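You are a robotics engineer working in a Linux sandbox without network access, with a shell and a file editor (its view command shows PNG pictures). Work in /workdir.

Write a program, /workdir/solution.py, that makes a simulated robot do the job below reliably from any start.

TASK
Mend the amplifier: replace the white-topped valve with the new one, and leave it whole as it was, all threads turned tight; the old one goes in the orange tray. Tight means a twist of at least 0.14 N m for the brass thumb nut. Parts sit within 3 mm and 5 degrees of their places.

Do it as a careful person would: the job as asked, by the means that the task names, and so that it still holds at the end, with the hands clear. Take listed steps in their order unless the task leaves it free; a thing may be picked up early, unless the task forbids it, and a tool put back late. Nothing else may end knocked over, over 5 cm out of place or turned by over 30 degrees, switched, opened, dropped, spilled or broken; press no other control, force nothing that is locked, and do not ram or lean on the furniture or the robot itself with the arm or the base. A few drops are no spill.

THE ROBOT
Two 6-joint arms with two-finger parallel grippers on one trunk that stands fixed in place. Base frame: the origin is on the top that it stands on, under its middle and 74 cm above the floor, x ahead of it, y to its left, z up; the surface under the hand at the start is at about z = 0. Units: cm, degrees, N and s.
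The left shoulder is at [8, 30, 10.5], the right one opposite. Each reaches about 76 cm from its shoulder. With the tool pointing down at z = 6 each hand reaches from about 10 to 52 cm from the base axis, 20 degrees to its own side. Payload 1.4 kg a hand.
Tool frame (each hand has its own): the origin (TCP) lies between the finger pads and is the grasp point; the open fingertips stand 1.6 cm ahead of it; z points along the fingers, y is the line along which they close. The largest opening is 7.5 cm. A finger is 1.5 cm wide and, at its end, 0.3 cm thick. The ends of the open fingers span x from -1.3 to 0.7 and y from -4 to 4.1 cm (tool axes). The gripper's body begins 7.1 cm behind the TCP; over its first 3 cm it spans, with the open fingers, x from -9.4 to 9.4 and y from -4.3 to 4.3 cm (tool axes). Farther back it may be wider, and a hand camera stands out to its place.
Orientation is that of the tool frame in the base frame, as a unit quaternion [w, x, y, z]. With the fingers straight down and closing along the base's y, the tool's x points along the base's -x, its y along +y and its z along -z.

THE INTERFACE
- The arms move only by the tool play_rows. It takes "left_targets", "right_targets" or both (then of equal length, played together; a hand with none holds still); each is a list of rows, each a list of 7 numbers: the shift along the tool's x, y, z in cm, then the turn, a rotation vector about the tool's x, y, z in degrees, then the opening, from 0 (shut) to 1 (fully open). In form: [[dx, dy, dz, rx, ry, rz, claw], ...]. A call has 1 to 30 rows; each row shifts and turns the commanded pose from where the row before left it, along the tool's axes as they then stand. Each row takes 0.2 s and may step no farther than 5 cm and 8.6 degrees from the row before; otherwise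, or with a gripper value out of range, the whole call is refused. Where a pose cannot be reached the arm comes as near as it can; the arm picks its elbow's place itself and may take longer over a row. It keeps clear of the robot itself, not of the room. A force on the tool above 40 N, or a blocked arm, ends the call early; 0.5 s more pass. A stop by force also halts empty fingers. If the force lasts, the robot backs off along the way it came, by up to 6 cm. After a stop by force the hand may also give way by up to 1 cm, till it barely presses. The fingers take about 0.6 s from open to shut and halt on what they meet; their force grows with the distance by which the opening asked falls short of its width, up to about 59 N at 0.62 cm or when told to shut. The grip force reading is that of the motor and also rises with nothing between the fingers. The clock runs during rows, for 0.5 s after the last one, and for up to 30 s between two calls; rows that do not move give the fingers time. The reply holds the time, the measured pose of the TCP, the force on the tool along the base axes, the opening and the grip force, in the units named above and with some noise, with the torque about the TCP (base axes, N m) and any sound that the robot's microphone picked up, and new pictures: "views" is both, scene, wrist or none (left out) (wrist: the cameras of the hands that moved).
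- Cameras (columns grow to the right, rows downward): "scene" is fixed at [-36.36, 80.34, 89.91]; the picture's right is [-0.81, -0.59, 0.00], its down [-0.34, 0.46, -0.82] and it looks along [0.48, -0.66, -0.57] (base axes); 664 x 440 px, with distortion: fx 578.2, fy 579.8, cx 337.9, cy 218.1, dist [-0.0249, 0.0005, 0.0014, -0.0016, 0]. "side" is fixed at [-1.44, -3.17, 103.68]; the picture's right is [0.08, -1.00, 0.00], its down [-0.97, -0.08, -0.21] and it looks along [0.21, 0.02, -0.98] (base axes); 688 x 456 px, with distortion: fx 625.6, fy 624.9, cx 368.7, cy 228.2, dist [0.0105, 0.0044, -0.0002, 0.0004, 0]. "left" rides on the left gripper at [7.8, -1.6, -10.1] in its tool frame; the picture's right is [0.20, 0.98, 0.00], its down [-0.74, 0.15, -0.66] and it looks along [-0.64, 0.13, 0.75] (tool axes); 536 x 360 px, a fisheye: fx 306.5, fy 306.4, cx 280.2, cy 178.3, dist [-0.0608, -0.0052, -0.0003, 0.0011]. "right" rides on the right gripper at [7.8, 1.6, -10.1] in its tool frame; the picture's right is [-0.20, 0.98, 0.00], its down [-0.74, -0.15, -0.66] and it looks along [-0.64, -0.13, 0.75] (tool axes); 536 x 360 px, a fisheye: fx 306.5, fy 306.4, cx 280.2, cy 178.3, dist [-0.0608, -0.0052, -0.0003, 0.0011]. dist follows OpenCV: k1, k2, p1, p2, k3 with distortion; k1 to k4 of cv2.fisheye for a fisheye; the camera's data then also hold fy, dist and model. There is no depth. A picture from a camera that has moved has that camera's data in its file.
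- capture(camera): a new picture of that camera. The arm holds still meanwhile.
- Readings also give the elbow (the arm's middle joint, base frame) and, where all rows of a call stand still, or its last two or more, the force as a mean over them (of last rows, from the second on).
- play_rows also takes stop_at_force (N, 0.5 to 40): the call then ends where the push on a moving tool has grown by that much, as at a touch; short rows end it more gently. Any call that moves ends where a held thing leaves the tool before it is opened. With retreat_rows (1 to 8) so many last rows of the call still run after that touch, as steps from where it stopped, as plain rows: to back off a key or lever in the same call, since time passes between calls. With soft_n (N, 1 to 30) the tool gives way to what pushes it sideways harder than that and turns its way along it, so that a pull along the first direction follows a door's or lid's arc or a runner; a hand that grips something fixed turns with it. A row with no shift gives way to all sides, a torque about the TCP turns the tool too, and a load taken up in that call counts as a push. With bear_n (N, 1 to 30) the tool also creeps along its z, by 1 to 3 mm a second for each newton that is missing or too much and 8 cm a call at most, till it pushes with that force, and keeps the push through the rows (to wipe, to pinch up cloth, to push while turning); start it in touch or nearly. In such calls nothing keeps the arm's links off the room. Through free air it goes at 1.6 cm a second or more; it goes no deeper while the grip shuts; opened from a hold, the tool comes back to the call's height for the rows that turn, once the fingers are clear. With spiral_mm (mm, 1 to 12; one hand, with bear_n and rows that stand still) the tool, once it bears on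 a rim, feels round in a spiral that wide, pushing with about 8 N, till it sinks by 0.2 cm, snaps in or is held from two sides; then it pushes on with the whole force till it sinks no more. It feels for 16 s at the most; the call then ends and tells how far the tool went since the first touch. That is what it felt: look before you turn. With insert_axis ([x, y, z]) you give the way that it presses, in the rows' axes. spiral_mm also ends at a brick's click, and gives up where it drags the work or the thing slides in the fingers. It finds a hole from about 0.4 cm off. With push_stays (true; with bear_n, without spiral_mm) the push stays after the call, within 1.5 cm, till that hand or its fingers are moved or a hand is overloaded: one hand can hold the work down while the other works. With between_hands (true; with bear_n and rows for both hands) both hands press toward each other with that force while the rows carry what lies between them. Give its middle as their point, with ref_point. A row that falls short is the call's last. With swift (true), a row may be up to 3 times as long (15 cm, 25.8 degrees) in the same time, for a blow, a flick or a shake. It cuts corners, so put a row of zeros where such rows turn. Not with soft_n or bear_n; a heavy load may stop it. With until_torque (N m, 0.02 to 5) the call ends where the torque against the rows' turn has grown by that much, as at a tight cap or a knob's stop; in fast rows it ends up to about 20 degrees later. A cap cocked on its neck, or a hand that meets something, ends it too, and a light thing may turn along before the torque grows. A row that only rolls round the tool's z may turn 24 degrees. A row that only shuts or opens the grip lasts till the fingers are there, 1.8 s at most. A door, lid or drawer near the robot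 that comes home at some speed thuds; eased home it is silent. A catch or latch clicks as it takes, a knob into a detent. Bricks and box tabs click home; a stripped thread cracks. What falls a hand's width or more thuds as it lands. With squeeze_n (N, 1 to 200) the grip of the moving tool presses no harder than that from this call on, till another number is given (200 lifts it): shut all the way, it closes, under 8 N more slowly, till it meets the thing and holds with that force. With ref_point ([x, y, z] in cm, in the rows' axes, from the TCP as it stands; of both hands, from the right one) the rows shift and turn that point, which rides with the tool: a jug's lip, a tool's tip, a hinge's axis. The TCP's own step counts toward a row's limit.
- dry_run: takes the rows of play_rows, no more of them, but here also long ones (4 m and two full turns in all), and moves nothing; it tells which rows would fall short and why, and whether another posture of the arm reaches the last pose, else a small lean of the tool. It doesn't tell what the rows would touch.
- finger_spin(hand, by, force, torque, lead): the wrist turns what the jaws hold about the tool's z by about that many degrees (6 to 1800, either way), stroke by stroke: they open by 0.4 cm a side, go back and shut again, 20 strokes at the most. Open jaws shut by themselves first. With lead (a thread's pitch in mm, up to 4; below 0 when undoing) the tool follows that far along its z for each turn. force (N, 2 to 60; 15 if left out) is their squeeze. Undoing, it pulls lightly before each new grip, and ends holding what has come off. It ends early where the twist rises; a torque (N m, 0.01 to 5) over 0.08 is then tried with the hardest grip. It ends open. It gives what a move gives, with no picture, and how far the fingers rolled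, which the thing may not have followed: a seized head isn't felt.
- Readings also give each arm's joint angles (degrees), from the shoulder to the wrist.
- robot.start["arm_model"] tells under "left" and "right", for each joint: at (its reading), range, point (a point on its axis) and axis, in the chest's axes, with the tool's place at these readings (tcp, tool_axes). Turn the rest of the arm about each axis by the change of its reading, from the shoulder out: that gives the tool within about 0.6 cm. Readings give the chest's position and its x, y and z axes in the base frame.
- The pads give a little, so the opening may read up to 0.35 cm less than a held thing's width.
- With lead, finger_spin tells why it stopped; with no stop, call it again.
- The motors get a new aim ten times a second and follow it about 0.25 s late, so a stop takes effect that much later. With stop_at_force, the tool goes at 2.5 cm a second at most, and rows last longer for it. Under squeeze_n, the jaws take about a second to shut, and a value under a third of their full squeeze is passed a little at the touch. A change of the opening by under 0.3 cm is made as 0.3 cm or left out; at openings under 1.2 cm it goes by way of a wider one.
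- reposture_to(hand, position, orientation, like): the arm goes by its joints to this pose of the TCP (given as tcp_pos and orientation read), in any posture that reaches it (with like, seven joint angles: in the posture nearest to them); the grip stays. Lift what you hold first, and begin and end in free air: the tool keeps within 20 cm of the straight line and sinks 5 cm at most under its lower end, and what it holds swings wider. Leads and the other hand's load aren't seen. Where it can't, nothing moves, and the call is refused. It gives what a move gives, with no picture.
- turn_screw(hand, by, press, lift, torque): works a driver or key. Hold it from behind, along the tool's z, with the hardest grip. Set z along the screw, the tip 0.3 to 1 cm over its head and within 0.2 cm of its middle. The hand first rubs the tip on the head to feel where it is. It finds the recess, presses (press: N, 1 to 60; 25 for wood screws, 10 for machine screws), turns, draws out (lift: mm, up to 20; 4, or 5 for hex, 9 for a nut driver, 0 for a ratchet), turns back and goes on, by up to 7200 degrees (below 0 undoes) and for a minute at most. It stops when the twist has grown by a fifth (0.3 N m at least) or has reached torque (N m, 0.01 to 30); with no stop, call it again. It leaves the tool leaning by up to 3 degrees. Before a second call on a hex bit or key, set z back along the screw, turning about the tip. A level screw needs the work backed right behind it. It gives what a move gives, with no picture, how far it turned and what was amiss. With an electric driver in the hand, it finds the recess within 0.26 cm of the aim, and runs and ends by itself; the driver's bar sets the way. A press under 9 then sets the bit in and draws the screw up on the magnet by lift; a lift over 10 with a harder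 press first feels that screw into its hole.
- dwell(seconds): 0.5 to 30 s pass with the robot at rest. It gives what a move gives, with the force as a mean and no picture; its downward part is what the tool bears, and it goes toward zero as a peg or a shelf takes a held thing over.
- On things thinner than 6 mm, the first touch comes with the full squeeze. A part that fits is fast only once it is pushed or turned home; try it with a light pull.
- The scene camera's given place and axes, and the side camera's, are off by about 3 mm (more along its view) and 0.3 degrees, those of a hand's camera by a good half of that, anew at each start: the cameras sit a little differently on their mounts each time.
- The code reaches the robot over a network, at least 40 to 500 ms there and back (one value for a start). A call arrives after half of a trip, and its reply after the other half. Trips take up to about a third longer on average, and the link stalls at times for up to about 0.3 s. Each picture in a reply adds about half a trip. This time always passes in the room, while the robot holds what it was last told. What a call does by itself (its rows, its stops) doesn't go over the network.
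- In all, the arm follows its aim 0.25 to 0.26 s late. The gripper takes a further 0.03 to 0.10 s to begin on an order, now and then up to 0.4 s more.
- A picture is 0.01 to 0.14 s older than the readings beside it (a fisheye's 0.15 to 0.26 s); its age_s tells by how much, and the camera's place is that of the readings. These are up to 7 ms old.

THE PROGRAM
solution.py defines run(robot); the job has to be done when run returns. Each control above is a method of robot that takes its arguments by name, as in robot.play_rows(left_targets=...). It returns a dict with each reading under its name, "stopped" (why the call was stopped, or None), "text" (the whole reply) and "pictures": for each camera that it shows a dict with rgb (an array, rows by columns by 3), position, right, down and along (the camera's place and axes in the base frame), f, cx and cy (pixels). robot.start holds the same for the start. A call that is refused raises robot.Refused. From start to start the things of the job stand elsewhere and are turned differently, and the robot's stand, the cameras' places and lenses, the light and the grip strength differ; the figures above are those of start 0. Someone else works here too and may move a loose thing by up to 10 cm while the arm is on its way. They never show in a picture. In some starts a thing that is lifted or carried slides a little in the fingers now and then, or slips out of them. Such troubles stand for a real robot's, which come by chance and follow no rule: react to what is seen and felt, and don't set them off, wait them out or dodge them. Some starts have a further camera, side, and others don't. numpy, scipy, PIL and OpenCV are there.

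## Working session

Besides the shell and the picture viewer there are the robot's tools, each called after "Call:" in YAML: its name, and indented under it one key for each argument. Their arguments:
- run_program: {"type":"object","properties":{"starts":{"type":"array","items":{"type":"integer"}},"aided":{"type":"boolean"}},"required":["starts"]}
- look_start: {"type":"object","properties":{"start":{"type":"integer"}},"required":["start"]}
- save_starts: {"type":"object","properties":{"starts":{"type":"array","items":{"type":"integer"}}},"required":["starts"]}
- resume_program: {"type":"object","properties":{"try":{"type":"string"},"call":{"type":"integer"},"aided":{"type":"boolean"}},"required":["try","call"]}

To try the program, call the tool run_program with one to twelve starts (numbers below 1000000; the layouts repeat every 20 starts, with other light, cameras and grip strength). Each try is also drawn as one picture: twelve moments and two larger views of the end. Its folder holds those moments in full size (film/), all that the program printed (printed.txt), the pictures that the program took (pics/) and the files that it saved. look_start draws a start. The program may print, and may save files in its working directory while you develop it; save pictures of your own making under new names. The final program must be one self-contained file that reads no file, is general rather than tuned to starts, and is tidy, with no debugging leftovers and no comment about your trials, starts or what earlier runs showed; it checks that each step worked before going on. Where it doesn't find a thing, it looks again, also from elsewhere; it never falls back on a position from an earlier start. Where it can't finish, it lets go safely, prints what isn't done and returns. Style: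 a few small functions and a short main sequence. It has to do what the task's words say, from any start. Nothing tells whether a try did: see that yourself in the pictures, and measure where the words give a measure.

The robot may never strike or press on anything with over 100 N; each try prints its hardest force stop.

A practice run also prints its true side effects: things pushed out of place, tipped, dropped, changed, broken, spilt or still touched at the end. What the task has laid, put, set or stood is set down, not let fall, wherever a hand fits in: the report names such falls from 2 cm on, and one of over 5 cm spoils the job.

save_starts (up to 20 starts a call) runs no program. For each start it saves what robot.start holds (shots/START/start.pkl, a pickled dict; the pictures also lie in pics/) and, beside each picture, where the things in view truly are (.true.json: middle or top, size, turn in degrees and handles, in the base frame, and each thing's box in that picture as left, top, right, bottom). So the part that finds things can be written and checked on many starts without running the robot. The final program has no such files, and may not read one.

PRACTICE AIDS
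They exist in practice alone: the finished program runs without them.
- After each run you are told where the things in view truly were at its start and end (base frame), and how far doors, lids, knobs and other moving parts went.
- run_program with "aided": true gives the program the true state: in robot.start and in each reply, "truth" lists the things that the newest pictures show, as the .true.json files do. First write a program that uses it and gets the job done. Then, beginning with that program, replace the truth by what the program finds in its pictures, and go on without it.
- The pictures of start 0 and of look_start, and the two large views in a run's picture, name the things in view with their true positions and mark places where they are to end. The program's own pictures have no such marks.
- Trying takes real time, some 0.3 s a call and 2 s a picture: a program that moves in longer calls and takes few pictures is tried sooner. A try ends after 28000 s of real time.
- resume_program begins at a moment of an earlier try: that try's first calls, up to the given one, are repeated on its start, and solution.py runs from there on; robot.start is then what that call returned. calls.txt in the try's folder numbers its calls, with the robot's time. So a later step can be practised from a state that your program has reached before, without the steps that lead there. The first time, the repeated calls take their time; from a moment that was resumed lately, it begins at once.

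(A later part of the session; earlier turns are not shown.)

Call:
run_program:
  starts: [124,125,126,127,128,129,130,131,132,133,134,135]

```text
start 124: the program ran to its end; ended at 2232 s after 1082 calls; force stops 0; side effects: none; picture: runs/030_start124/film.png
truly, at the start (base frame, cm): valve amplifier middle [17.7, -6.2, 8.0], turned -83.0 degrees; valve guard middle [14.6, -6.6, 14.1], turned -83.0 degrees; valve middle [14.0, -1.6, 8.8], turned -83.0 degrees; valve middle [17.7, 20.8, 1.5], turned 31.0 degrees; valve middle [15.1, -11.6, 8.8], turned -83.0 degrees; brass thumb nut middle [13.5, 3.0, 15.5], turned -83.0 degrees; brass thumb nut middle [15.7, -16.2, 15.5], turned -83.0 degrees; white-topped valve middle [14.6, -6.6, 8.8], turned -83.0 degrees; orange tray top [30.8, 24.1, 0.4], turned -84.0 degrees; orange tray middle [30.8, 24.1, 1.4], turned -84.0 degrees; microphone grille middle [32.7, 47.0, 2.4], turned -90.0 degrees; valve holder middle [31.7, -12.0, 1.7], turned 90.0 degrees; amplifier leaflet middle [51.5, 10.8, 13.3], turned -94.0 degrees; orange rubber damper middle [24.7, 48.0, 0.4], turned -90.0 degrees; blue microphone sleeve middle [32.7, 55.0, 3.3], turned -90.0 degrees; yellow foam liner middle [24.7, 55.0, 1.5], turned -90.0 degrees
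truly, at the end (base frame, cm): valve amplifier middle [17.7, -6.2, 8.0], turned -83.0 degrees; valve guard middle [14.6, -6.6, 14.1], turned -84.0 degrees; valve middle [14.0, -1.6, 8.8], turned -83.0 degrees; valve middle [14.6, -6.6, 8.8], turned -83.0 degrees; valve middle [15.1, -11.6, 8.8], turned -83.0 degrees; brass thumb nut middle [13.4, 3.0, 15.5], turned 69.0 degrees; brass thumb nut middle [15.7, -16.2, 15.5], turned -140.0 degrees; white-topped valve middle [31.8, 21.7, 1.9], turned 96.0 degrees; orange tray top [30.8, 24.0, 0.4], turned -84.0 degrees; valve holder middle [31.7, -12.0, 1.7], turned 90.0 degrees; orange tray middle [30.8, 24.0, 1.4], turned -84.0 degrees; amplifier leaflet middle [51.5, 10.8, 13.3], turned -94.0 degrees; valve amplifier volume knob middle [11.1, -15.9, 2.7], turned to 0.0 degrees (shut -135.0, open 135.0); microphone grille middle [32.7, 47.0, 2.4], turned -90.0 degrees; orange rubber damper middle [24.7, 48.0, 0.4], turned -90.0 degrees; microphone capsule middle [17.7, 48.0, 1.1], turned -90.0 degrees
truly, parts that move: valve amplifier volume knob turns from -135 (shut) to 135 (open) degrees: 0 at the start, 0 to 0 on the way, 0 at the end
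Mishap at 'put in tray': the right arm is held up.
The new valve is in, the guard is on, both nuts are tight and the old valve lies in the tray.

start 125: the program ran to its end; ended at 1375 s after 794 calls; force stops 0; side effects: none; picture: runs/030_start125/film.png
truly, at the start (base frame, cm): valve amplifier middle [26.0, -6.0, 8.0], turned -84.0 degrees; valve guard middle [22.8, -6.3, 14.1], turned -84.0 degrees; valve middle [22.3, -1.3, 8.8], turned -84.0 degrees; valve middle [41.1, -15.7, 1.5], turned -179.0 degrees; valve middle [23.3, -11.3, 8.8], turned -84.0 degrees; brass thumb nut middle [21.9, 3.4, 15.5], turned -84.0 degrees; brass thumb nut middle [23.8, -15.9, 15.5], turned -84.0 degrees; white-topped valve middle [22.8, -6.3, 8.8], turned -84.0 degrees; orange tray top [42.7, 10.0, 0.4], turned -90.0 degrees; microphone grille middle [42.7, 27.0, 2.4], turned -90.0 degrees; blue microphone sleeve middle [42.7, 35.0, 3.3], turned -90.0 degrees; valve holder middle [41.7, -32.0, 1.7], turned 90.0 degrees; yellow foam liner middle [34.7, 35.0, 1.5], turned -90.0 degrees; orange rubber damper middle [34.7, 28.0, 0.4], turned -90.0 degrees; microphone capsule middle [27.7, 28.0, 1.1], turned -90.0 degrees; stand stem middle [27.7, 35.0, 2.4], turned -90.0 degrees
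truly, at the end (base frame, cm): valve amplifier middle [26.0, -6.0, 8.0], turned -84.0 degrees; valve guard middle [22.8, -6.2, 14.1], turned -84.0 degrees; valve middle [22.3, -1.3, 8.8], turned -84.0 degrees; valve middle [22.8, -6.3, 8.8], turned -84.0 degrees; valve middle [23.3, -11.3, 8.8], turned -84.0 degrees; brass thumb nut middle [21.9, 3.4, 15.5], turned 22.0 degrees; brass thumb nut middle [23.8, -15.9, 15.5], turned -71.0 degrees; white-topped valve middle [43.8, 10.3, 1.9], turned -88.0 degrees; orange tray top [42.7, 10.0, 0.4], turned -90.0 degrees; valve amplifier volume knob middle [19.2, -15.5, 2.7], turned to 0.0 degrees (shut -135.0, open 135.0); microphone capsule middle [27.7, 28.0, 1.1], turned -90.0 degrees; microphone grille middle [42.7, 27.0, 2.4], turned -90.0 degrees; orange rubber damper middle [34.7, 28.0, 0.4], turned -90.0 degrees; yellow foam liner middle [34.7, 35.0, 1.5], turned -90.0 degrees; stand stem middle [27.7, 35.0, 2.4], turned -90.0 degrees; valve holder middle [41.7, -32.0, 1.7], turned 90.0 degrees
truly, parts that move: valve amplifier volume knob turns from -135 (shut) to 135 (open) degrees: 0 at the start, 0 to 0 on the way, 0 at the end
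Mishap at 'put nut on': the thumb nut is not where it was.
The new valve is in, the guard is on, both nuts are tight and the old valve lies in the tray.

start 126: the program ran to its end; ended at 1659 s after 729 calls; force stops 0; side effects: none; picture: runs/030_start126/film.png
truly, at the start (base frame, cm): valve amplifier middle [17.9, 3.6, 8.0], turned -85.0 degrees; valve guard middle [14.8, 3.4, 14.1], turned -85.0 degrees; valve middle [14.4, 8.4, 8.8], turned -85.0 degrees; valve middle [31.2, 3.3, 1.5], turned 176.0 degrees; valve middle [15.2, -1.6, 8.8], turned -85.0 degrees; brass thumb nut middle [14.0, 13.1, 15.5], turned -85.0 degrees; brass thumb nut middle [15.5, -6.3, 15.5], turned -85.0 degrees; white-topped valve middle [14.8, 3.4, 8.8], turned -85.0 degrees; orange tray top [27.7, 25.0, 0.4], turned -90.0 degrees; orange tray middle [27.7, 25.0, 1.4], turned -90.0 degrees; microphone grille middle [27.7, 42.0, 2.4], turned -90.0 degrees; valve holder middle [26.7, -17.0, 1.7], turned 90.0 degrees; blue microphone sleeve middle [27.7, 50.0, 3.3], turned -90.0 degrees; orange rubber damper middle [19.7, 43.0, 0.4], turned -90.0 degrees; amplifier leaflet middle [47.8, -0.9, 13.3], turned -88.0 degrees; yellow foam liner middle [19.7, 50.0, 1.5], turned -90.0 degrees
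truly, at the end (base frame, cm): valve amplifier middle [17.9, 3.6, 8.0], turned -85.0 degrees; valve guard middle [14.7, 3.4, 14.1], turned -85.0 degrees; valve middle [14.4, 8.4, 8.8], turned -85.0 degrees; valve middle [14.8, 3.4, 8.8], turned -86.0 degrees; valve middle [15.2, -1.6, 8.8], turned -85.0 degrees; brass thumb nut middle [14.0, 13.1, 15.5], turned -159.0 degrees; brass thumb nut middle [15.5, -6.3, 15.5], turned -53.0 degrees; white-topped valve middle [28.8, 25.8, 1.9], turned -69.0 degrees; orange tray top [27.7, 25.0, 0.4], turned -90.0 degrees; orange tray middle [27.7, 25.0, 1.4], turned -90.0 degrees; valve holder middle [26.7, -17.0, 1.7], turned 90.0 degrees; microphone grille middle [27.7, 42.0, 2.4], turned -90.0 degrees; amplifier leaflet middle [47.8, -0.9, 13.3], turned -88.0 degrees; orange rubber damper middle [19.7, 43.0, 0.4], turned -90.0 degrees; blue microphone sleeve middle [27.7, 50.0, 3.3], turned -90.0 degrees; valve amplifier volume knob middle [10.9, -5.7, 2.7], turned to -0.0 degrees (shut -135.0, open 135.0)
truly, parts that move: valve amplifier volume knob turns from -135 (shut) to 135 (open) degrees: 0 at the start, 0 to 0 on the way, -0 at the end
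Mishap at 'put in tray': the tray is not where it was.
The new valve is in, the guard is on, both nuts are tight and the old valve lies in the tray.

start 127: the program ran to its end; ended at 1497 s after 774 calls; force stops 0; side effects: none; picture: runs/030_start127/film.png
truly, at the start (base frame, cm): valve amplifier middle [26.0, -4.0, 8.0], turned -102.0 degrees; valve guard middle [22.9, -3.4, 14.1], turned -102.0 degrees; valve middle [23.9, 1.5, 8.8], turned -102.0 degrees; valve middle [41.7, -9.7, 1.5], turned -157.0 degrees; valve middle [21.9, -8.3, 8.8], turned -102.0 degrees; brass thumb nut middle [24.8, 6.1, 15.5], turned -102.0 degrees; brass thumb nut middle [20.9, -12.9, 15.5], turned -102.0 degrees; white-topped valve middle [22.9, -3.4, 8.8], turned -102.0 degrees; orange tray top [42.7, 10.0, 0.4], turned -90.0 degrees; microphone grille middle [42.7, 27.0, 2.4], turned -90.0 degrees; blue microphone sleeve middle [42.7, 35.0, 3.3], turned -90.0 degrees; valve holder middle [41.7, -32.0, 1.7], turned 90.0 degrees; orange rubber damper middle [34.7, 28.0, 0.4], turned -90.0 degrees; yellow foam liner middle [34.7, 35.0, 1.5], turned -90.0 degrees; microphone capsule middle [27.7, 28.0, 1.1], turned -90.0 degrees; stand stem middle [27.7, 35.0, 2.4], turned -90.0 degrees
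truly, at the end (base frame, cm): valve amplifier middle [26.0, -4.0, 8.0], turned -102.0 degrees; valve guard middle [22.9, -3.3, 14.1], turned -102.0 degrees; valve middle [23.9, 1.5, 8.8], turned -102.0 degrees; valve middle [22.9, -3.4, 8.8], turned -102.0 degrees; valve middle [21.9, -8.3, 8.8], turned -102.0 degrees; brass thumb nut middle [24.8, 6.1, 15.5], turned -2.0 degrees; brass thumb nut middle [20.9, -12.9, 15.5], turned 61.0 degrees; white-topped valve middle [43.8, 9.6, 1.9], turned 70.0 degrees; orange tray top [42.7, 10.0, 0.4], turned -90.0 degrees; microphone capsule middle [27.7, 28.0, 1.1], turned -90.0 degrees; microphone grille middle [42.7, 27.0, 2.4], turned -90.0 degrees; orange rubber damper middle [34.7, 28.0, 0.4], turned -90.0 degrees; yellow foam liner middle [34.7, 35.0, 1.5], turned -90.0 degrees; stand stem middle [27.7, 35.0, 2.4], turned -90.0 degrees; blue microphone sleeve middle [42.7, 35.0, 3.3], turned -90.0 degrees; valve holder middle [41.7, -32.0, 1.7], turned 90.0 degrees
truly, parts that move: valve amplifier volume knob turns from -135 (shut) to 135 (open) degrees: 0 at the start, 0 to 0 on the way, 0 at the end
The new valve is in, the guard is on, both nuts are tight and the old valve lies in the tray.

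start 128: the program ran to its end; ended at 1498 s after 797 calls; force stops 0; side effects: none; picture: runs/030_start128/film.png
truly, at the start (base frame, cm): valve amplifier middle [15.3, -2.4, 8.0], turned -85.0 degrees; valve guard middle [12.2, -2.7, 14.1], turned -85.0 degrees; valve middle [11.7, 2.3, 8.8], turned -85.0 degrees; valve middle [24.1, -28.4, 1.5], turned 39.0 degrees; valve middle [12.6, -7.6, 8.8], turned -85.0 degrees; brass thumb nut middle [11.3, 7.0, 15.5], turned -85.0 degrees; brass thumb nut middle [13.0, -12.3, 15.5], turned -85.0 degrees; white-topped valve middle [12.2, -2.7, 8.8], turned -85.0 degrees; orange tray top [32.3, -0.2, 0.4], turned 23.0 degrees; microphone grille middle [32.7, 37.0, 2.4], turned -90.0 degrees; valve holder middle [31.7, -22.0, 1.7], turned 90.0 degrees; blue microphone sleeve middle [32.7, 45.0, 3.3], turned -90.0 degrees; orange rubber damper middle [24.7, 38.0, 0.4], turned -90.0 degrees; yellow foam liner middle [24.7, 45.0, 1.5], turned -90.0 degrees; amplifier leaflet middle [51.8, -8.2, 13.3], turned -89.0 degrees; microphone capsule middle [17.7, 38.0, 1.1], turned -90.0 degrees
truly, at the end (base frame, cm): valve amplifier middle [15.3, -2.4, 8.0], turned -85.0 degrees; valve guard middle [12.1, -2.8, 14.1], turned -85.0 degrees; valve middle [11.7, 2.3, 8.8], turned -85.0 degrees; valve middle [12.1, -2.7, 8.8], turned -85.0 degrees; valve middle [12.6, -7.6, 8.8], turned -85.0 degrees; brass thumb nut middle [11.3, 7.0, 15.5], turned -157.0 degrees; brass thumb nut middle [13.0, -12.3, 15.5], turned -11.0 degrees; white-topped valve middle [32.2, -1.3, 1.9], turned 179.0 degrees; orange tray top [32.3, -0.2, 0.4], turned 23.0 degrees; valve holder middle [31.7, -22.0, 1.7],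 turned 90.0 degrees; microphone grille middle [32.7, 37.0, 2.4], turned -90.0 degrees; amplifier leaflet middle [51.8, -8.2, 13.3], turned -89.0 degrees; orange rubber damper middle [24.7, 38.0, 0.4], turned -90.0 degrees; blue microphone sleeve middle [32.7, 45.0, 3.3], turned -90.0 degrees; microphone capsule middle [17.7, 38.0, 1.1], turned -90.0 degrees; yellow foam liner middle [24.7, 45.0, 1.5], turned -90.0 degrees
truly, parts that move: valve amplifier volume knob turns from -135 (shut) to 135 (open) degrees: 0 at the start, 0 to 0 on the way, 0 at the end
The new valve is in, the guard is on, both nuts are tight and the old valve lies in the tray.

start 129: the program ran to its end; ended at 1903 s after 940 calls; force stops 0; side effects: none; picture: runs/030_start129/film.png
truly, at the start (base frame, cm): valve amplifier middle [17.6, 6.2, 8.0], turned -76.0 degrees; valve guard middle [14.5, 5.5, 14.1], turned -76.0 degrees; valve middle [13.2, 10.3, 8.8], turned -76.0 degrees; valve middle [27.0, -11.9, 1.5], turned -112.0 degrees; valve middle [15.7, 0.6, 8.8], turned -76.0 degrees; brass thumb nut middle [12.0, 14.8, 15.5], turned -76.0 degrees; brass thumb nut middle [16.9, -3.9, 15.5], turned -76.0 degrees; white-topped valve middle [14.5, 5.4, 8.8], turned -76.0 degrees; orange tray top [27.7, 25.0, 0.4], turned -90.0 degrees; valve holder middle [26.7, -17.0, 1.7], turned 90.0 degrees; orange tray middle [27.7, 25.0, 1.4], turned -90.0 degrees; microphone grille middle [27.7, 42.0, 2.4], turned -90.0 degrees; blue microphone sleeve middle [27.7, 50.0, 3.3], turned -90.0 degrees; orange rubber damper middle [19.7, 43.0, 0.4], turned -90.0 degrees; amplifier leaflet middle [44.6, -4.3, 13.3], turned -90.0 degrees; yellow foam liner middle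 [19.7, 50.0, 1.5], turned -90.0 degrees
truly, at the end (base frame, cm): valve amplifier middle [17.6, 6.3, 8.0], turned -76.0 degrees; valve guard middle [14.4, 5.4, 14.1], turned -76.0 degrees; valve middle [13.2, 10.3, 8.8], turned -76.0 degrees; valve middle [14.5, 5.5, 8.8], turned -76.0 degrees; valve middle [15.7, 0.6, 8.8], turned -76.0 degrees; brass thumb nut middle [12.0, 14.9, 15.5], turned -165.0 degrees; brass thumb nut middle [16.9, -3.9, 15.5], turned 132.0 degrees; white-topped valve middle [28.0, 24.9, 1.9], turned -72.0 degrees; orange tray top [27.7, 25.0, 0.4], turned -90.0 degrees; orange tray middle [27.7, 25.0, 1.4], turned -90.0 degrees; valve holder middle [26.7, -17.0, 1.7], turned 90.0 degrees; amplifier leaflet middle [44.6, -4.3, 13.3], turned -90.0 degrees; microphone grille middle [27.7, 42.0, 2.4], turned -90.0 degrees; orange rubber damper middle [19.7, 43.0, 0.4], turned -90.0 degrees; blue microphone sleeve middle [27.7, 50.0, 3.3], turned -90.0 degrees; valve amplifier volume knob middle [12.2, -4.2, 2.7], turned to -0.0 degrees (shut -135.0, open 135.0)
truly, parts that move: valve amplifier volume knob turns from -135 (shut) to 135 (open) degrees: 0 at the start, 0 to 0 on the way, -0 at the end
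The new valve is in, the guard is on, both nuts are tight and the old valve lies in the tray.

start 130: the program ran to its end; ended at 1304 s after 522 calls; force stops 0; side effects: none; picture: runs/030_start130/film.png
truly, at the start (base frame, cm): valve amplifier middle [16.5, 2.9, 8.0], turned -95.0 degrees; valve guard middle [13.3, 3.2, 14.1], turned -95.0 degrees; valve middle [13.7, 8.2, 8.8], turned -95.0 degrees; valve middle [31.4, -2.6, 1.5], turned -69.0 degrees; valve middle [12.8, -1.8, 8.8], turned -95.0 degrees; brass thumb nut middle [14.1, 12.9, 15.5], turned -95.0 degrees; brass thumb nut middle [12.4, -6.4, 15.5], turned -95.0 degrees; white-topped valve middle [13.3, 3.2, 8.8], turned -95.0 degrees; orange tray top [27.7, 25.0, 0.4], turned -90.0 degrees; orange tray middle [27.7, 25.0, 1.4], turned -90.0 degrees; microphone grille middle [27.7, 42.0, 2.4], turned -90.0 degrees; valve holder middle [26.7, -17.0, 1.7], turned 90.0 degrees; orange rubber damper middle [19.7, 43.0, 0.4], turned -90.0 degrees; blue microphone sleeve middle [27.7, 50.0, 3.3], turned -90.0 degrees; microphone capsule middle [12.7, 43.0, 1.1], turned -90.0 degrees; yellow foam liner middle [19.7, 50.0, 1.5], turned -90.0 degrees
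truly, at the end (base frame, cm): valve amplifier middle [16.5, 2.9, 8.0], turned -95.0 degrees; valve guard middle [39.1, -28.3, 0.7], turned 144.0 degrees; valve middle [13.7, 8.2, 8.8], turned -95.0 degrees; valve middle [28.3, 2.4, 1.5], turned -87.0 degrees; valve middle [12.8, -1.8, 8.8], turned -95.0 degrees; brass thumb nut middle [26.6, 33.3, 0.8], turned 87.0 degrees; brass thumb nut middle [27.5, -27.2, 0.8], turned -31.0 degrees; white-topped valve middle [28.7, 25.6, 1.9], turned -69.0 degrees; orange tray top [27.7, 25.0, 0.4], turned -90.0 degrees; orange tray middle [27.7, 25.0, 1.4], turned -90.0 degrees; valve holder middle [26.7, -17.0, 1.7], turned 90.0 degrees; amplifier leaflet middle [47.6, 4.0, 13.3], turned -90.0 degrees; microphone grille middle [27.7, 42.0, 2.4], turned -90.0 degrees; orange rubber damper middle [19.7, 43.0, 0.4], turned -90.0 degrees; blue microphone sleeve middle [27.7, 50.0, 3.3], turned -90.0 degrees; microphone capsule middle [12.7, 43.0, 1.1], turned -90.0 degrees
truly, parts that move: valve amplifier volume knob turns from -135 (shut) to 135 (open) degrees: 0 at the start, 0 to 0 on the way, 0 at the end
Mishap at 'plug in': the new valve is not where it was.
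Mishap at 'plug in': no way to bring the new valve to its place.
Mishap at 'plug in': the pins of the new valve are not to be seen.
Mishap at 'plug in': the pins of the new valve are not to be seen.
Mishap at 'plug in': the pins of the new valve are not to be seen.
Mishap at 'plug in': the pins of the new valve are not to be seen.
Stopped: 'plug in' does not succeed. Not done: plug in the new valve, put the guard on, screw the thumb nuts tight.

start 131: the program ran to its end; ended at 1546 s after 836 calls; force stops 0; side effects: none; picture: runs/030_start131/film.png
truly, at the start (base frame, cm): valve amplifier middle [26.6, 5.9, 8.0], turned -142.0 degrees; valve guard middle [24.6, 8.4, 14.1], turned -142.0 degrees; valve middle [28.5, 11.5, 8.8], turned -142.0 degrees; valve middle [27.5, -16.4, 1.5], turned -156.0 degrees; valve middle [20.6, 5.3, 8.8], turned -142.0 degrees; brass thumb nut middle [32.2, 14.4, 15.5], turned -142.0 degrees; brass thumb nut middle [16.9, 2.4, 15.5], turned -142.0 degrees; white-topped valve middle [24.6, 8.4, 8.8], turned -142.0 degrees; orange tray top [37.7, 30.0, 0.4], turned -90.0 degrees; orange tray middle [37.7, 30.0, 1.4], turned -90.0 degrees; microphone grille middle [37.7, 47.0, 2.4], turned -90.0 degrees; valve holder middle [36.7, -12.0, 1.7], turned 90.0 degrees; orange rubber damper middle [29.7, 48.0, 0.4], turned -90.0 degrees; blue microphone sleeve middle [37.7, 55.0, 3.3], turned -90.0 degrees; microphone capsule middle [22.7, 48.0, 1.1], turned -90.0 degrees; yellow foam liner middle [29.7, 55.0, 1.5], turned -90.0 degrees
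truly, at the end (base frame, cm): valve amplifier middle [26.5, 5.9, 8.0], turned -142.0 degrees; valve guard middle [24.5, 8.5, 14.1], turned -142.0 degrees; valve middle [28.5, 11.5, 8.8], turned -142.0 degrees; valve middle [24.6, 8.4, 8.8], turned -142.0 degrees; valve middle [20.6, 5.3, 8.8], turned -142.0 degrees; brass thumb nut middle [32.2, 14.4, 15.5], turned 33.0 degrees; brass thumb nut middle [16.9, 2.4, 15.5], turned -22.0 degrees; white-topped valve middle [38.9, 31.0, 1.9], turned 115.0 degrees; orange tray top [37.7, 30.0, 0.4], turned -90.0 degrees; orange tray middle [37.7, 30.0, 1.4], turned -90.0 degrees; valve holder middle [36.7, -12.0, 1.7], turned 90.0 degrees; valve amplifier volume knob middle [14.8, 6.6, 2.7], turned to 0.0 degrees (shut -135.0, open 135.0); microphone grille middle [37.7, 47.0, 2.4], turned -90.0 degrees; orange rubber damper middle [29.7, 48.0, 0.4], turned -90.0 degrees; microphone capsule middle [22.7, 48.0, 1.1], turned -90.0 degrees; amplifier leaflet middle [56.0, -0.1, 13.3], turned -87.0 degrees
truly, parts that move: valve amplifier volume knob turns from -135 (shut) to 135 (open) degrees: 0 at the start, 0 to 0 on the way, 0 at the end
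Mishap at 'take off': the thumb nut slipped out of the fingers.
The new valve is in, the guard is on, both nuts are tight and the old valve lies in the tray.

start 132: the program ran to its end; ended at 1540 s after 894 calls; force stops 0; side effects: none; picture: runs/030_start132/film.png
truly, at the start (base frame, cm): valve amplifier middle [22.6, 8.1, 8.0], turned -67.0 degrees; valve guard middle [19.6, 6.9, 14.1], turned -67.0 degrees; valve middle [17.7, 11.4, 8.8], turned -67.0 degrees; valve middle [44.9, -11.5, 1.5], turned 148.0 degrees; valve middle [21.6, 2.3, 8.8], turned -67.0 degrees; brass thumb nut middle [15.8, 15.8, 15.5], turned -67.0 degrees; brass thumb nut middle [23.5, -2.1, 15.5], turned -67.0 degrees; white-topped valve middle [19.6, 6.9, 8.8], turned -67.0 degrees; orange tray top [32.7, 30.0, 0.4], turned -90.0 degrees; orange tray middle [32.7, 30.0, 1.4], turned -90.0 degrees; amplifier leaflet middle [51.8, 17.6, 13.3], turned -88.0 degrees; microphone grille middle [32.7, 47.0, 2.4], turned -90.0 degrees; valve holder middle [31.7, -12.0, 1.7], turned 90.0 degrees; orange rubber damper middle [24.7, 48.0, 0.4], turned -90.0 degrees; blue microphone sleeve middle [32.7, 55.0, 3.3], turned -90.0 degrees; microphone capsule middle [17.7, 48.0, 1.1], turned -90.0 degrees
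truly, at the end (base frame, cm): valve amplifier middle [22.6, 8.1, 8.0], turned -67.0 degrees; valve guard middle [19.6, 6.9, 14.1], turned -67.0 degrees; valve middle [17.7, 11.5, 8.8], turned -67.0 degrees; valve middle [19.6, 6.9, 8.8], turned -67.0 degrees; brass thumb nut middle [15.8, 15.8, 15.5], turned 5.0 degrees; white-topped valve middle [32.7, 28.5, 1.9], turned 73.0 degrees; orange tray top [32.8, 30.0, 0.4], turned -90.0 degrees; valve holder middle [31.7, -12.0, 1.7], turned 90.0 degrees; amplifier leaflet middle [51.8, 17.6, 13.3], turned -88.0 degrees; orange tray middle [32.8, 30.0, 1.4], turned -90.0 degrees; microphone grille middle [32.7, 47.0, 2.4], turned -90.0 degrees; orange rubber damper middle [24.7, 48.0, 0.4], turned -90.0 degrees; microphone capsule middle [17.7, 48.0, 1.1], turned -90.0 degrees; green circuit board middle [19.0, -52.0, 2.9], turned -90.0 degrees
truly, parts that move: valve amplifier volume knob turns from -135 (shut) to 135 (open) degrees: 0 at the start, 0 to 0 on the way, 0 at the end
The new valve is in, the guard is on, both nuts are tight and the old valve lies in the tray.

start 133: the program ran to its end; ended at 1572 s after 854 calls; force stops 0; side effects: none; picture: runs/030_start133/film.png
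truly, at the start (base frame, cm): valve amplifier middle [31.5, -3.6, 8.0], turned -79.0 degrees; valve guard middle [28.3, -4.2, 14.1], turned -79.0 degrees; valve middle [27.4, 0.7, 8.8], turned -79.0 degrees; valve middle [46.7, -7.9, 1.5], turned 26.0 degrees; valve middle [29.3, -9.1, 8.8], turned -79.0 degrees; brass thumb nut middle [26.5, 5.3, 15.5], turned -79.0 degrees; brass thumb nut middle [30.2, -13.7, 15.5], turned -79.0 degrees; white-topped valve middle [28.3, -4.2, 8.8], turned -79.0 degrees; orange tray top [42.7, 20.0, 0.4], turned -90.0 degrees; microphone grille middle [42.7, 37.0, 2.4], turned -90.0 degrees; valve holder middle [41.7, -22.0, 1.7], turned 90.0 degrees; orange tray middle [42.7, 20.0, 1.4], turned -90.0 degrees; orange rubber damper middle [34.7, 38.0, 0.4], turned -90.0 degrees; blue microphone sleeve middle [42.7, 45.0, 3.3], turned -90.0 degrees; microphone capsule middle [27.7, 38.0, 1.1], turned -90.0 degrees; yellow foam liner middle [34.7, 45.0, 1.5], turned -90.0 degrees
truly, at the end (base frame, cm): valve amplifier middle [31.5, -3.6, 8.0], turned -79.0 degrees; valve guard middle [28.3, -4.3, 14.1], turned -79.0 degrees; valve middle [27.4, 0.7, 8.8], turned -79.0 degrees; valve middle [28.3, -4.2, 8.8], turned -79.0 degrees; valve middle [29.3, -9.1, 8.8], turned -79.0 degrees; brass thumb nut middle [26.5, 5.3, 15.5], turned 52.0 degrees; brass thumb nut middle [30.2, -13.7, 15.5], turned 24.0 degrees; white-topped valve middle [43.8, 21.1, 1.9], turned -69.0 degrees; orange tray top [42.7, 20.0, 0.4], turned -90.0 degrees; valve amplifier volume knob middle [25.6, -13.7, 2.7], turned to -0.0 degrees (shut -135.0, open 135.0); valve holder middle [41.7, -22.0, 1.7], turned 90.0 degrees; orange tray middle [42.7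, 20.0, 1.4], turned -90.0 degrees; microphone capsule middle [27.7, 38.0, 1.1], turned -90.0 degrees; microphone grille middle [42.7, 37.0, 2.4], turned -90.0 degrees; orange rubber damper middle [34.7, 38.0, 0.4], turned -90.0 degrees; yellow foam liner middle [34.7, 45.0, 1.5], turned -90.0 degrees
truly, parts that move: valve amplifier volume knob turns from -135 (shut) to 135 (open) degrees: 0 at the start, 0 to 0 on the way, -0 at the end
The new valve is in, the guard is on, both nuts are tight and the old valve lies in the tray.

start 134: the program ran to its end; ended at 1861 s after 955 calls; force stops 0; side effects: none; picture: runs/030_start134/film.png
truly, at the start (base frame, cm): valve amplifier middle [22.8, 5.2, 8.0], turned -95.0 degrees; valve guard middle [19.6, 5.5, 14.1], turned -95.0 degrees; valve middle [20.1, 10.5, 8.8], turned -95.0 degrees; valve middle [34.7, -11.1, 1.5], turned -150.0 degrees; valve middle [19.1, 0.6, 8.8], turned -95.0 degrees; brass thumb nut middle [20.5, 15.2, 15.5], turned -95.0 degrees; brass thumb nut middle [18.7, -4.1, 15.5], turned -95.0 degrees; white-topped valve middle [19.6, 5.5, 8.8], turned -95.0 degrees; orange tray top [25.5, 23.1, 0.4], turned 93.0 degrees; microphone grille middle [32.7, 42.0, 2.4], turned -90.0 degrees; valve holder middle [31.7, -17.0, 1.7], turned 90.0 degrees; orange tray middle [25.5, 23.1, 1.4], turned 93.0 degrees; orange rubber damper middle [24.7, 43.0, 0.4], turned -90.0 degrees; blue microphone sleeve middle [32.7, 50.0, 3.3], turned -90.0 degrees; yellow foam liner middle [24.7, 50.0, 1.5], turned -90.0 degrees; microphone capsule middle [17.7, 43.0, 1.1], turned -90.0 degrees
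truly, at the end (base frame, cm): valve amplifier middle [22.8, 5.2, 8.0], turned -95.0 degrees; valve guard middle [19.6, 5.5, 14.1], turned -96.0 degrees; valve middle [20.1, 10.5, 8.8], turned -95.0 degrees; valve middle [19.6, 5.5, 8.8], turned -95.0 degrees; valve middle [19.1, 0.6, 8.8], turned -95.0 degrees; brass thumb nut middle [20.5, 15.2, 15.5], turned -21.0 degrees; brass thumb nut middle [18.7, -4.1, 15.5], turned 140.0 degrees; white-topped valve middle [26.6, 23.7, 1.9], turned 116.0 degrees; orange tray top [25.5, 23.1, 0.4], turned 92.0 degrees; valve holder middle [31.7, -17.0, 1.7], turned 90.0 degrees; orange tray middle [25.5, 23.1, 1.4], turned 92.0 degrees; microphone grille middle [32.7, 42.0, 2.4], turned -90.0 degrees; amplifier leaflet middle [51.5, -0.3, 13.3], turned -92.0 degrees; orange rubber damper middle [24.7, 43.0, 0.4], turned -90.0 degrees; valve amplifier volume knob middle [14.2, -2.8, 2.7], turned to -0.0 degrees (shut -135.0, open 135.0); microphone capsule middle [17.7, 43.0, 1.1], turned -90.0 degrees
truly, parts that move: valve amplifier volume knob turns from -135 (shut) to 135 (open) degrees: 0 at the start, 0 to 0 on the way, -0 at the end
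Mishap at 'plug in': the new valve slipped out of the fingers.
The new valve is in, the guard is on, both nuts are tight and the old valve lies in the tray.

start 135: the program ran to its end; ended at 1440 s after 774 calls; force stops 0; side effects: none; picture: runs/030_start135/film.png
truly, at the start (base frame, cm): valve amplifier middle [19.6, 1.4, 8.0], turned -76.0 degrees; valve guard middle [16.5, 0.7, 14.1], turned -76.0 degrees; valve middle [15.4, 5.5, 8.8], turned -76.0 degrees; valve middle [21.2, -21.7, 1.5], turned 118.0 degrees; valve middle [17.7, -4.2, 8.8], turned -76.0 degrees; brass thumb nut middle [14.3, 10.1, 15.5], turned -76.0 degrees; brass thumb nut middle [18.8, -8.7, 15.5], turned -76.0 degrees; white-topped valve middle [16.5, 0.7, 8.8], turned -76.0 degrees; orange tray top [35.3, 8.8, 0.4], turned 175.0 degrees; microphone grille middle [32.7, 37.0, 2.4], turned -90.0 degrees; valve holder middle [31.7, -22.0, 1.7], turned 90.0 degrees; blue microphone sleeve middle [32.7, 45.0, 3.3], turned -90.0 degrees; orange rubber damper middle [24.7, 38.0, 0.4], turned -90.0 degrees; yellow foam liner middle [24.7, 45.0, 1.5], turned -90.0 degrees; orange tray middle [35.3, 8.8, 1.4], turned 175.0 degrees; amplifier leaflet middle [53.4, -4.3, 13.3], turned -90.0 degrees
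truly, at the end (base frame, cm): valve amplifier middle [19.6, 1.4, 8.0], turned -76.0 degrees; valve guard middle [16.5, 0.6, 14.1], turned -77.0 degrees; valve middle [15.3, 5.6, 8.8], turned -76.0 degrees; valve middle [16.5, 0.7, 8.8], turned -77.0 degrees; valve middle [17.7, -4.2, 8.8], turned -76.0 degrees; brass thumb nut middle [14.2, 10.1, 15.5], turned -71.0 degrees; brass thumb nut middle [18.8, -8.7, 15.5], turned 169.0 degrees; white-topped valve middle [36.7, 9.8, 1.9], turned 175.0 degrees; orange tray top [35.3, 8.8, 0.4], turned 175.0 degrees; valve holder middle [31.7, -22.0, 1.7], turned 90.0 degrees; valve amplifier volume knob middle [14.2, -8.9, 2.7], turned to 0.0 degrees (shut -135.0, open 135.0); orange tray middle [35.3, 8.8, 1.4], turned 175.0 degrees; amplifier leaflet middle [53.4, -4.3, 13.3], turned -90.0 degrees
truly, parts that move: valve amplifier volume knob turns from -135 (shut) to 135 (open) degrees: 0 at the start, 0 to 0 on the way, 0 at the end
The new valve is in, the guard is on, both nuts are tight and the old valve lies in the tray.
```

```bash
cd /workdir; md5sum solution.py final_030.py; ls runs | tail -14; ls runs/030_start130 runs/030_start130/pics | head -100; cat runs/030_start130/printed.txt | head -40
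```

```text
93f508c075303ca6c3e216481530d875  solution.py
93f508c075303ca6c3e216481530d875  final_030.py
029_start234
029_start246
030_start124
030_start125
030_start126
030_start127
030_start128
030_start129
030_start130
030_start131
030_start132
030_start133
030_start134
030_start135
runs/030_start130:
calls.txt
film
film.png
pics
printed.txt
solution.py

runs/030_start130/pics:
000_left.json
000_left.png
000_right.json
000_right.png
000_scene.json
000_scene.png
000_side.json
000_side.png
006_scene.json
006_scene.png
007_side.json
007_side.png
008_scene.json
008_scene.png
009_side.json
009_side.png
012_right.json
012_right.png
014_right.json
014_right.png
017_right.json
017_right.png
021_left.json
021_left.png
024_left.json
024_left.png
028_left.json
028_left.png
029_scene.json
029_scene.png
030_side.json
030_side.png
032_left.json
032_left.png
037_right.json
037_right.png
042_left.json
042_left.png
044_left.json
044_left.png
048_right.json
048_right.png
054_left.json
054_left.png
058_right.json
058_right.png
061_right.json
061_right.png
065_left.json
065_left.png
068_left.json
068_left.png
070_left.json
070_left.png
071_scene.json
071_scene.png
072_side.json
072_side.png
074_left.json
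074_left.png
078_left.json
078_left.png
083_left.json
083_left.png
092_left.json
092_left.png
099_left.json
099_left.png
106_left.json
106_left.png
113_left.json
113_left.png
120_left.json
120_left.png
127_left.json
127_left.png
134_left.json
134_left.png
141_left.json
141_left.png
148_left.json
148_left.png
155_left.json
155_left.png
161_left.json
161_left.png
168_left.json
168_left.png
175_left.json
175_left.png
178_left.json
Mishap at 'plug in': the new valve is not where it was.
Mishap at 'plug in': no way to bring the new valve to its place.
Mishap at 'plug in': the pins of the new valve are not to be seen.
Mishap at 'plug in': the pins of the new valve are not to be seen.
Mishap at 'plug in': the pins of the new valve are not to be seen.
Mishap at 'plug in': the pins of the new valve are not to be seen.
Stopped: 'plug in' does not succeed. Not done: plug in the new valve, put the guard on, screw the thumb nuts tight.
```

View /workdir/runs/030_start132/film.png

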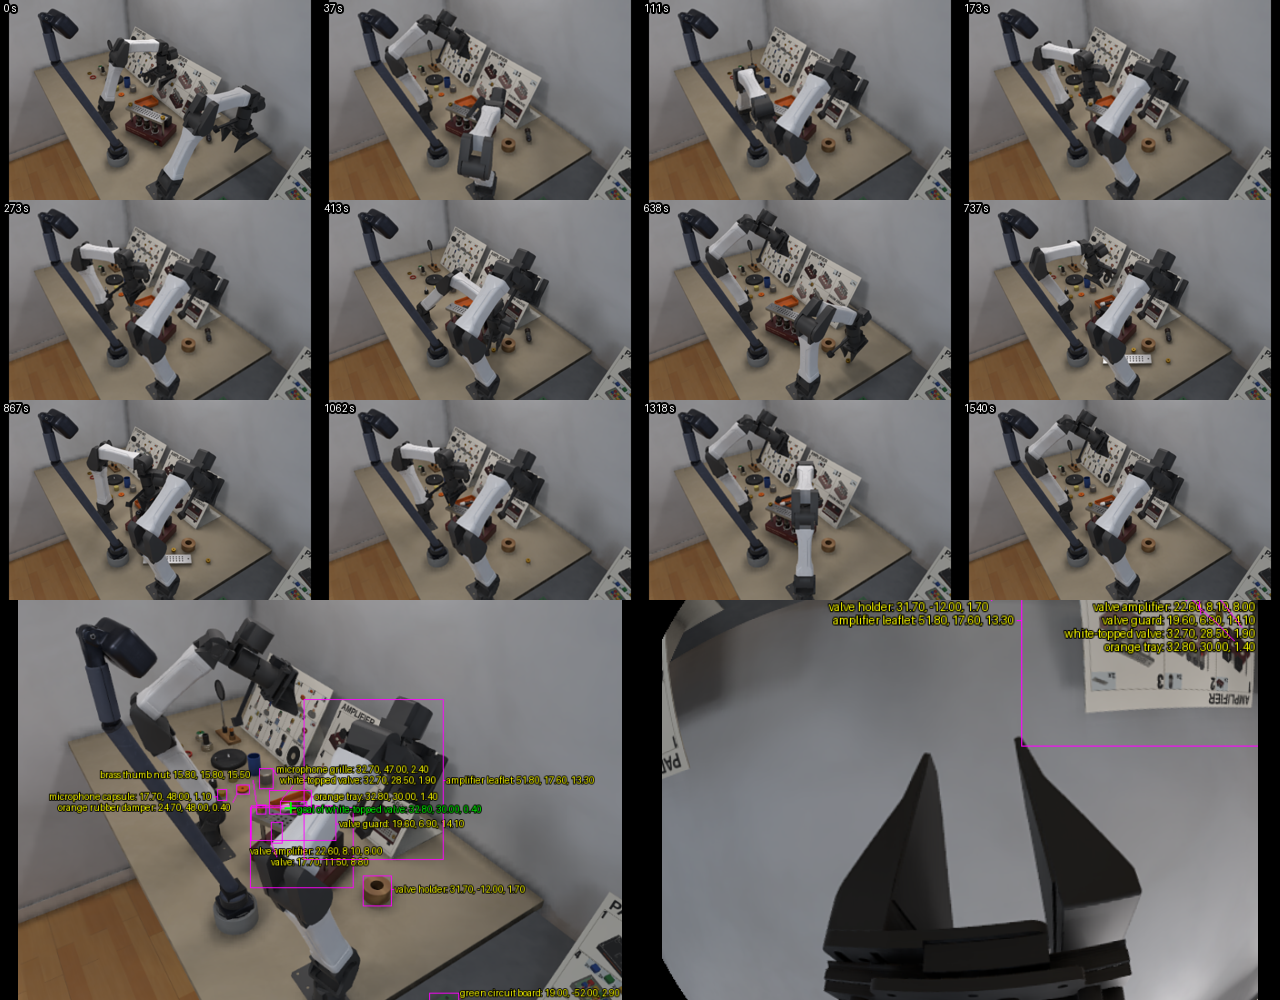

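```bash
cd /workdir; ls runs/030_start132/pics | grep png | tail -14; cat dev/show.py; tail -5 runs/030_start132/calls.txt | cut -c1-200; cat runs/030_start132/printed.txt
```

```text
840_right.png
846_right.png
852_right.png
859_right.png
865_right.png
871_right.png
877_right.png
889_right.png
902_right.png
915_right.png
927_right.png
942_right.png
946_scene.png
947_side.png
"""show.py run cols scale crop|- call numbers... (suffix r: raw)"""
from lib import *
L={e['n']:e for e in entries(sys.argv[1])}
crop=None if sys.argv[4]=='-' else eval(sys.argv[4]); ims=[]
for n in sys.argv[5:]:
    e=L[int(n.rstrip('r'))]; p=list(e['reply']['pictures'].values())[0]; f=e.get('fits',[dict(uv=[],good=[])])[-1]
    ims.append(draw(p['rgb'],[] if n.endswith('r') else f['uv'],f['good'],float(sys.argv[3]),crop))
mont(ims,int(sys.argv[2]),labels=sys.argv[5:])
890 1532.7 s capture
891 1533.0 s capture
892 1534.1 s reposture_to
893 1536.0 s play_rows
894 1539.6 s play_rows
The new valve is in, the guard is on, both nuts are tight and the old valve lies in the tray.
```

View /workdir/runs/030_start130/film.png

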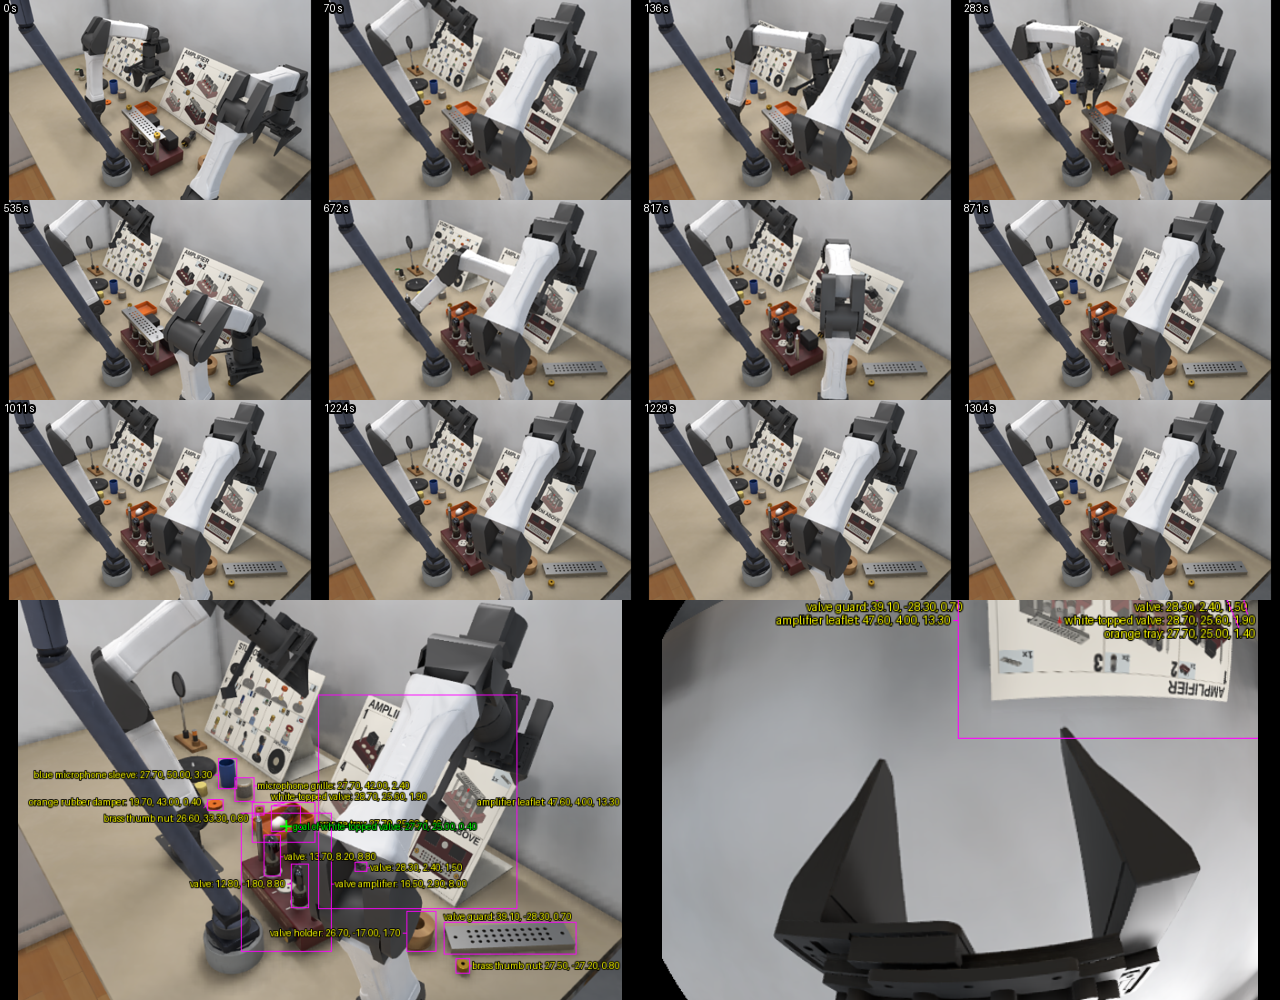

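```bash
cd /workdir; cat > dev/pics.py <<'E'
"""pics.py run cols scale names..."""
import sys,cv2,numpy as np,glob
d='/workdir/runs/%s/pics/'%sys.argv[1]; cols=int(sys.argv[2]); s=float(sys.argv[3]); ims=[]
for n in sys.argv[4:]:
    f=glob.glob(d+'%03d_*.png'%int(n))[0]; im=cv2.imread(f); im=cv2.resize(im,(int(536*s),int(360*s)),interpolation=cv2.INTER_CUBIC)
    cv2.putText(im,f.split('/')[-1],(4,14),0,.5,(0,255,255),1); ims.append(im)
while len(ims)%cols: ims.append(ims[0]*0)
cv2.imwrite('/workdir/v/z.png',np.vstack([np.hstack(ims[i:i+cols]) for i in range(0,len(ims),cols)]))
E
python3 dev/pics.py 030_start132 2 1.3 946 947; cp v/z.png v/a.png; ls runs/030_start130/pics | grep png | awk -F_ '$1>400' | tr '\n' ' '
```

```text
404_right.png 407_left.png 409_left.png 424_scene.png 425_side.png 427_scene.png 428_side.png 429_scene.png 430_side.png 433_left.png 435_left.png 437_left.png 440_right.png 442_right.png 446_left.png 448_left.png 452_scene.png 453_side.png 454_scene.png 455_side.png 456_scene.png 457_side.png 459_right.png 462_left.png 465_right.png 467_right.png 470_left.png 474_left.png 476_left.png 480_scene.png 481_side.png 482_scene.png 483_side.png 484_scene.png 485_side.png 487_left.png 490_right.png 493_left.png 496_right.png 500_left.png 502_left.png 505_left.png 507_left.png 510_right.png 513_left.png 516_left.png 519_right.png 523_left.png 526_right.png 528_right.png 531_left.png 534_left.png 536_left.png 539_right.png 543_scene.png 544_side.png 546_scene.png 547_side.png 548_scene.png 549_side.png 551_right.png 554_left.png 557_right.png 560_right.png 563_left.png 565_left.png 568_left.png 569_scene.png 570_side.png 
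```

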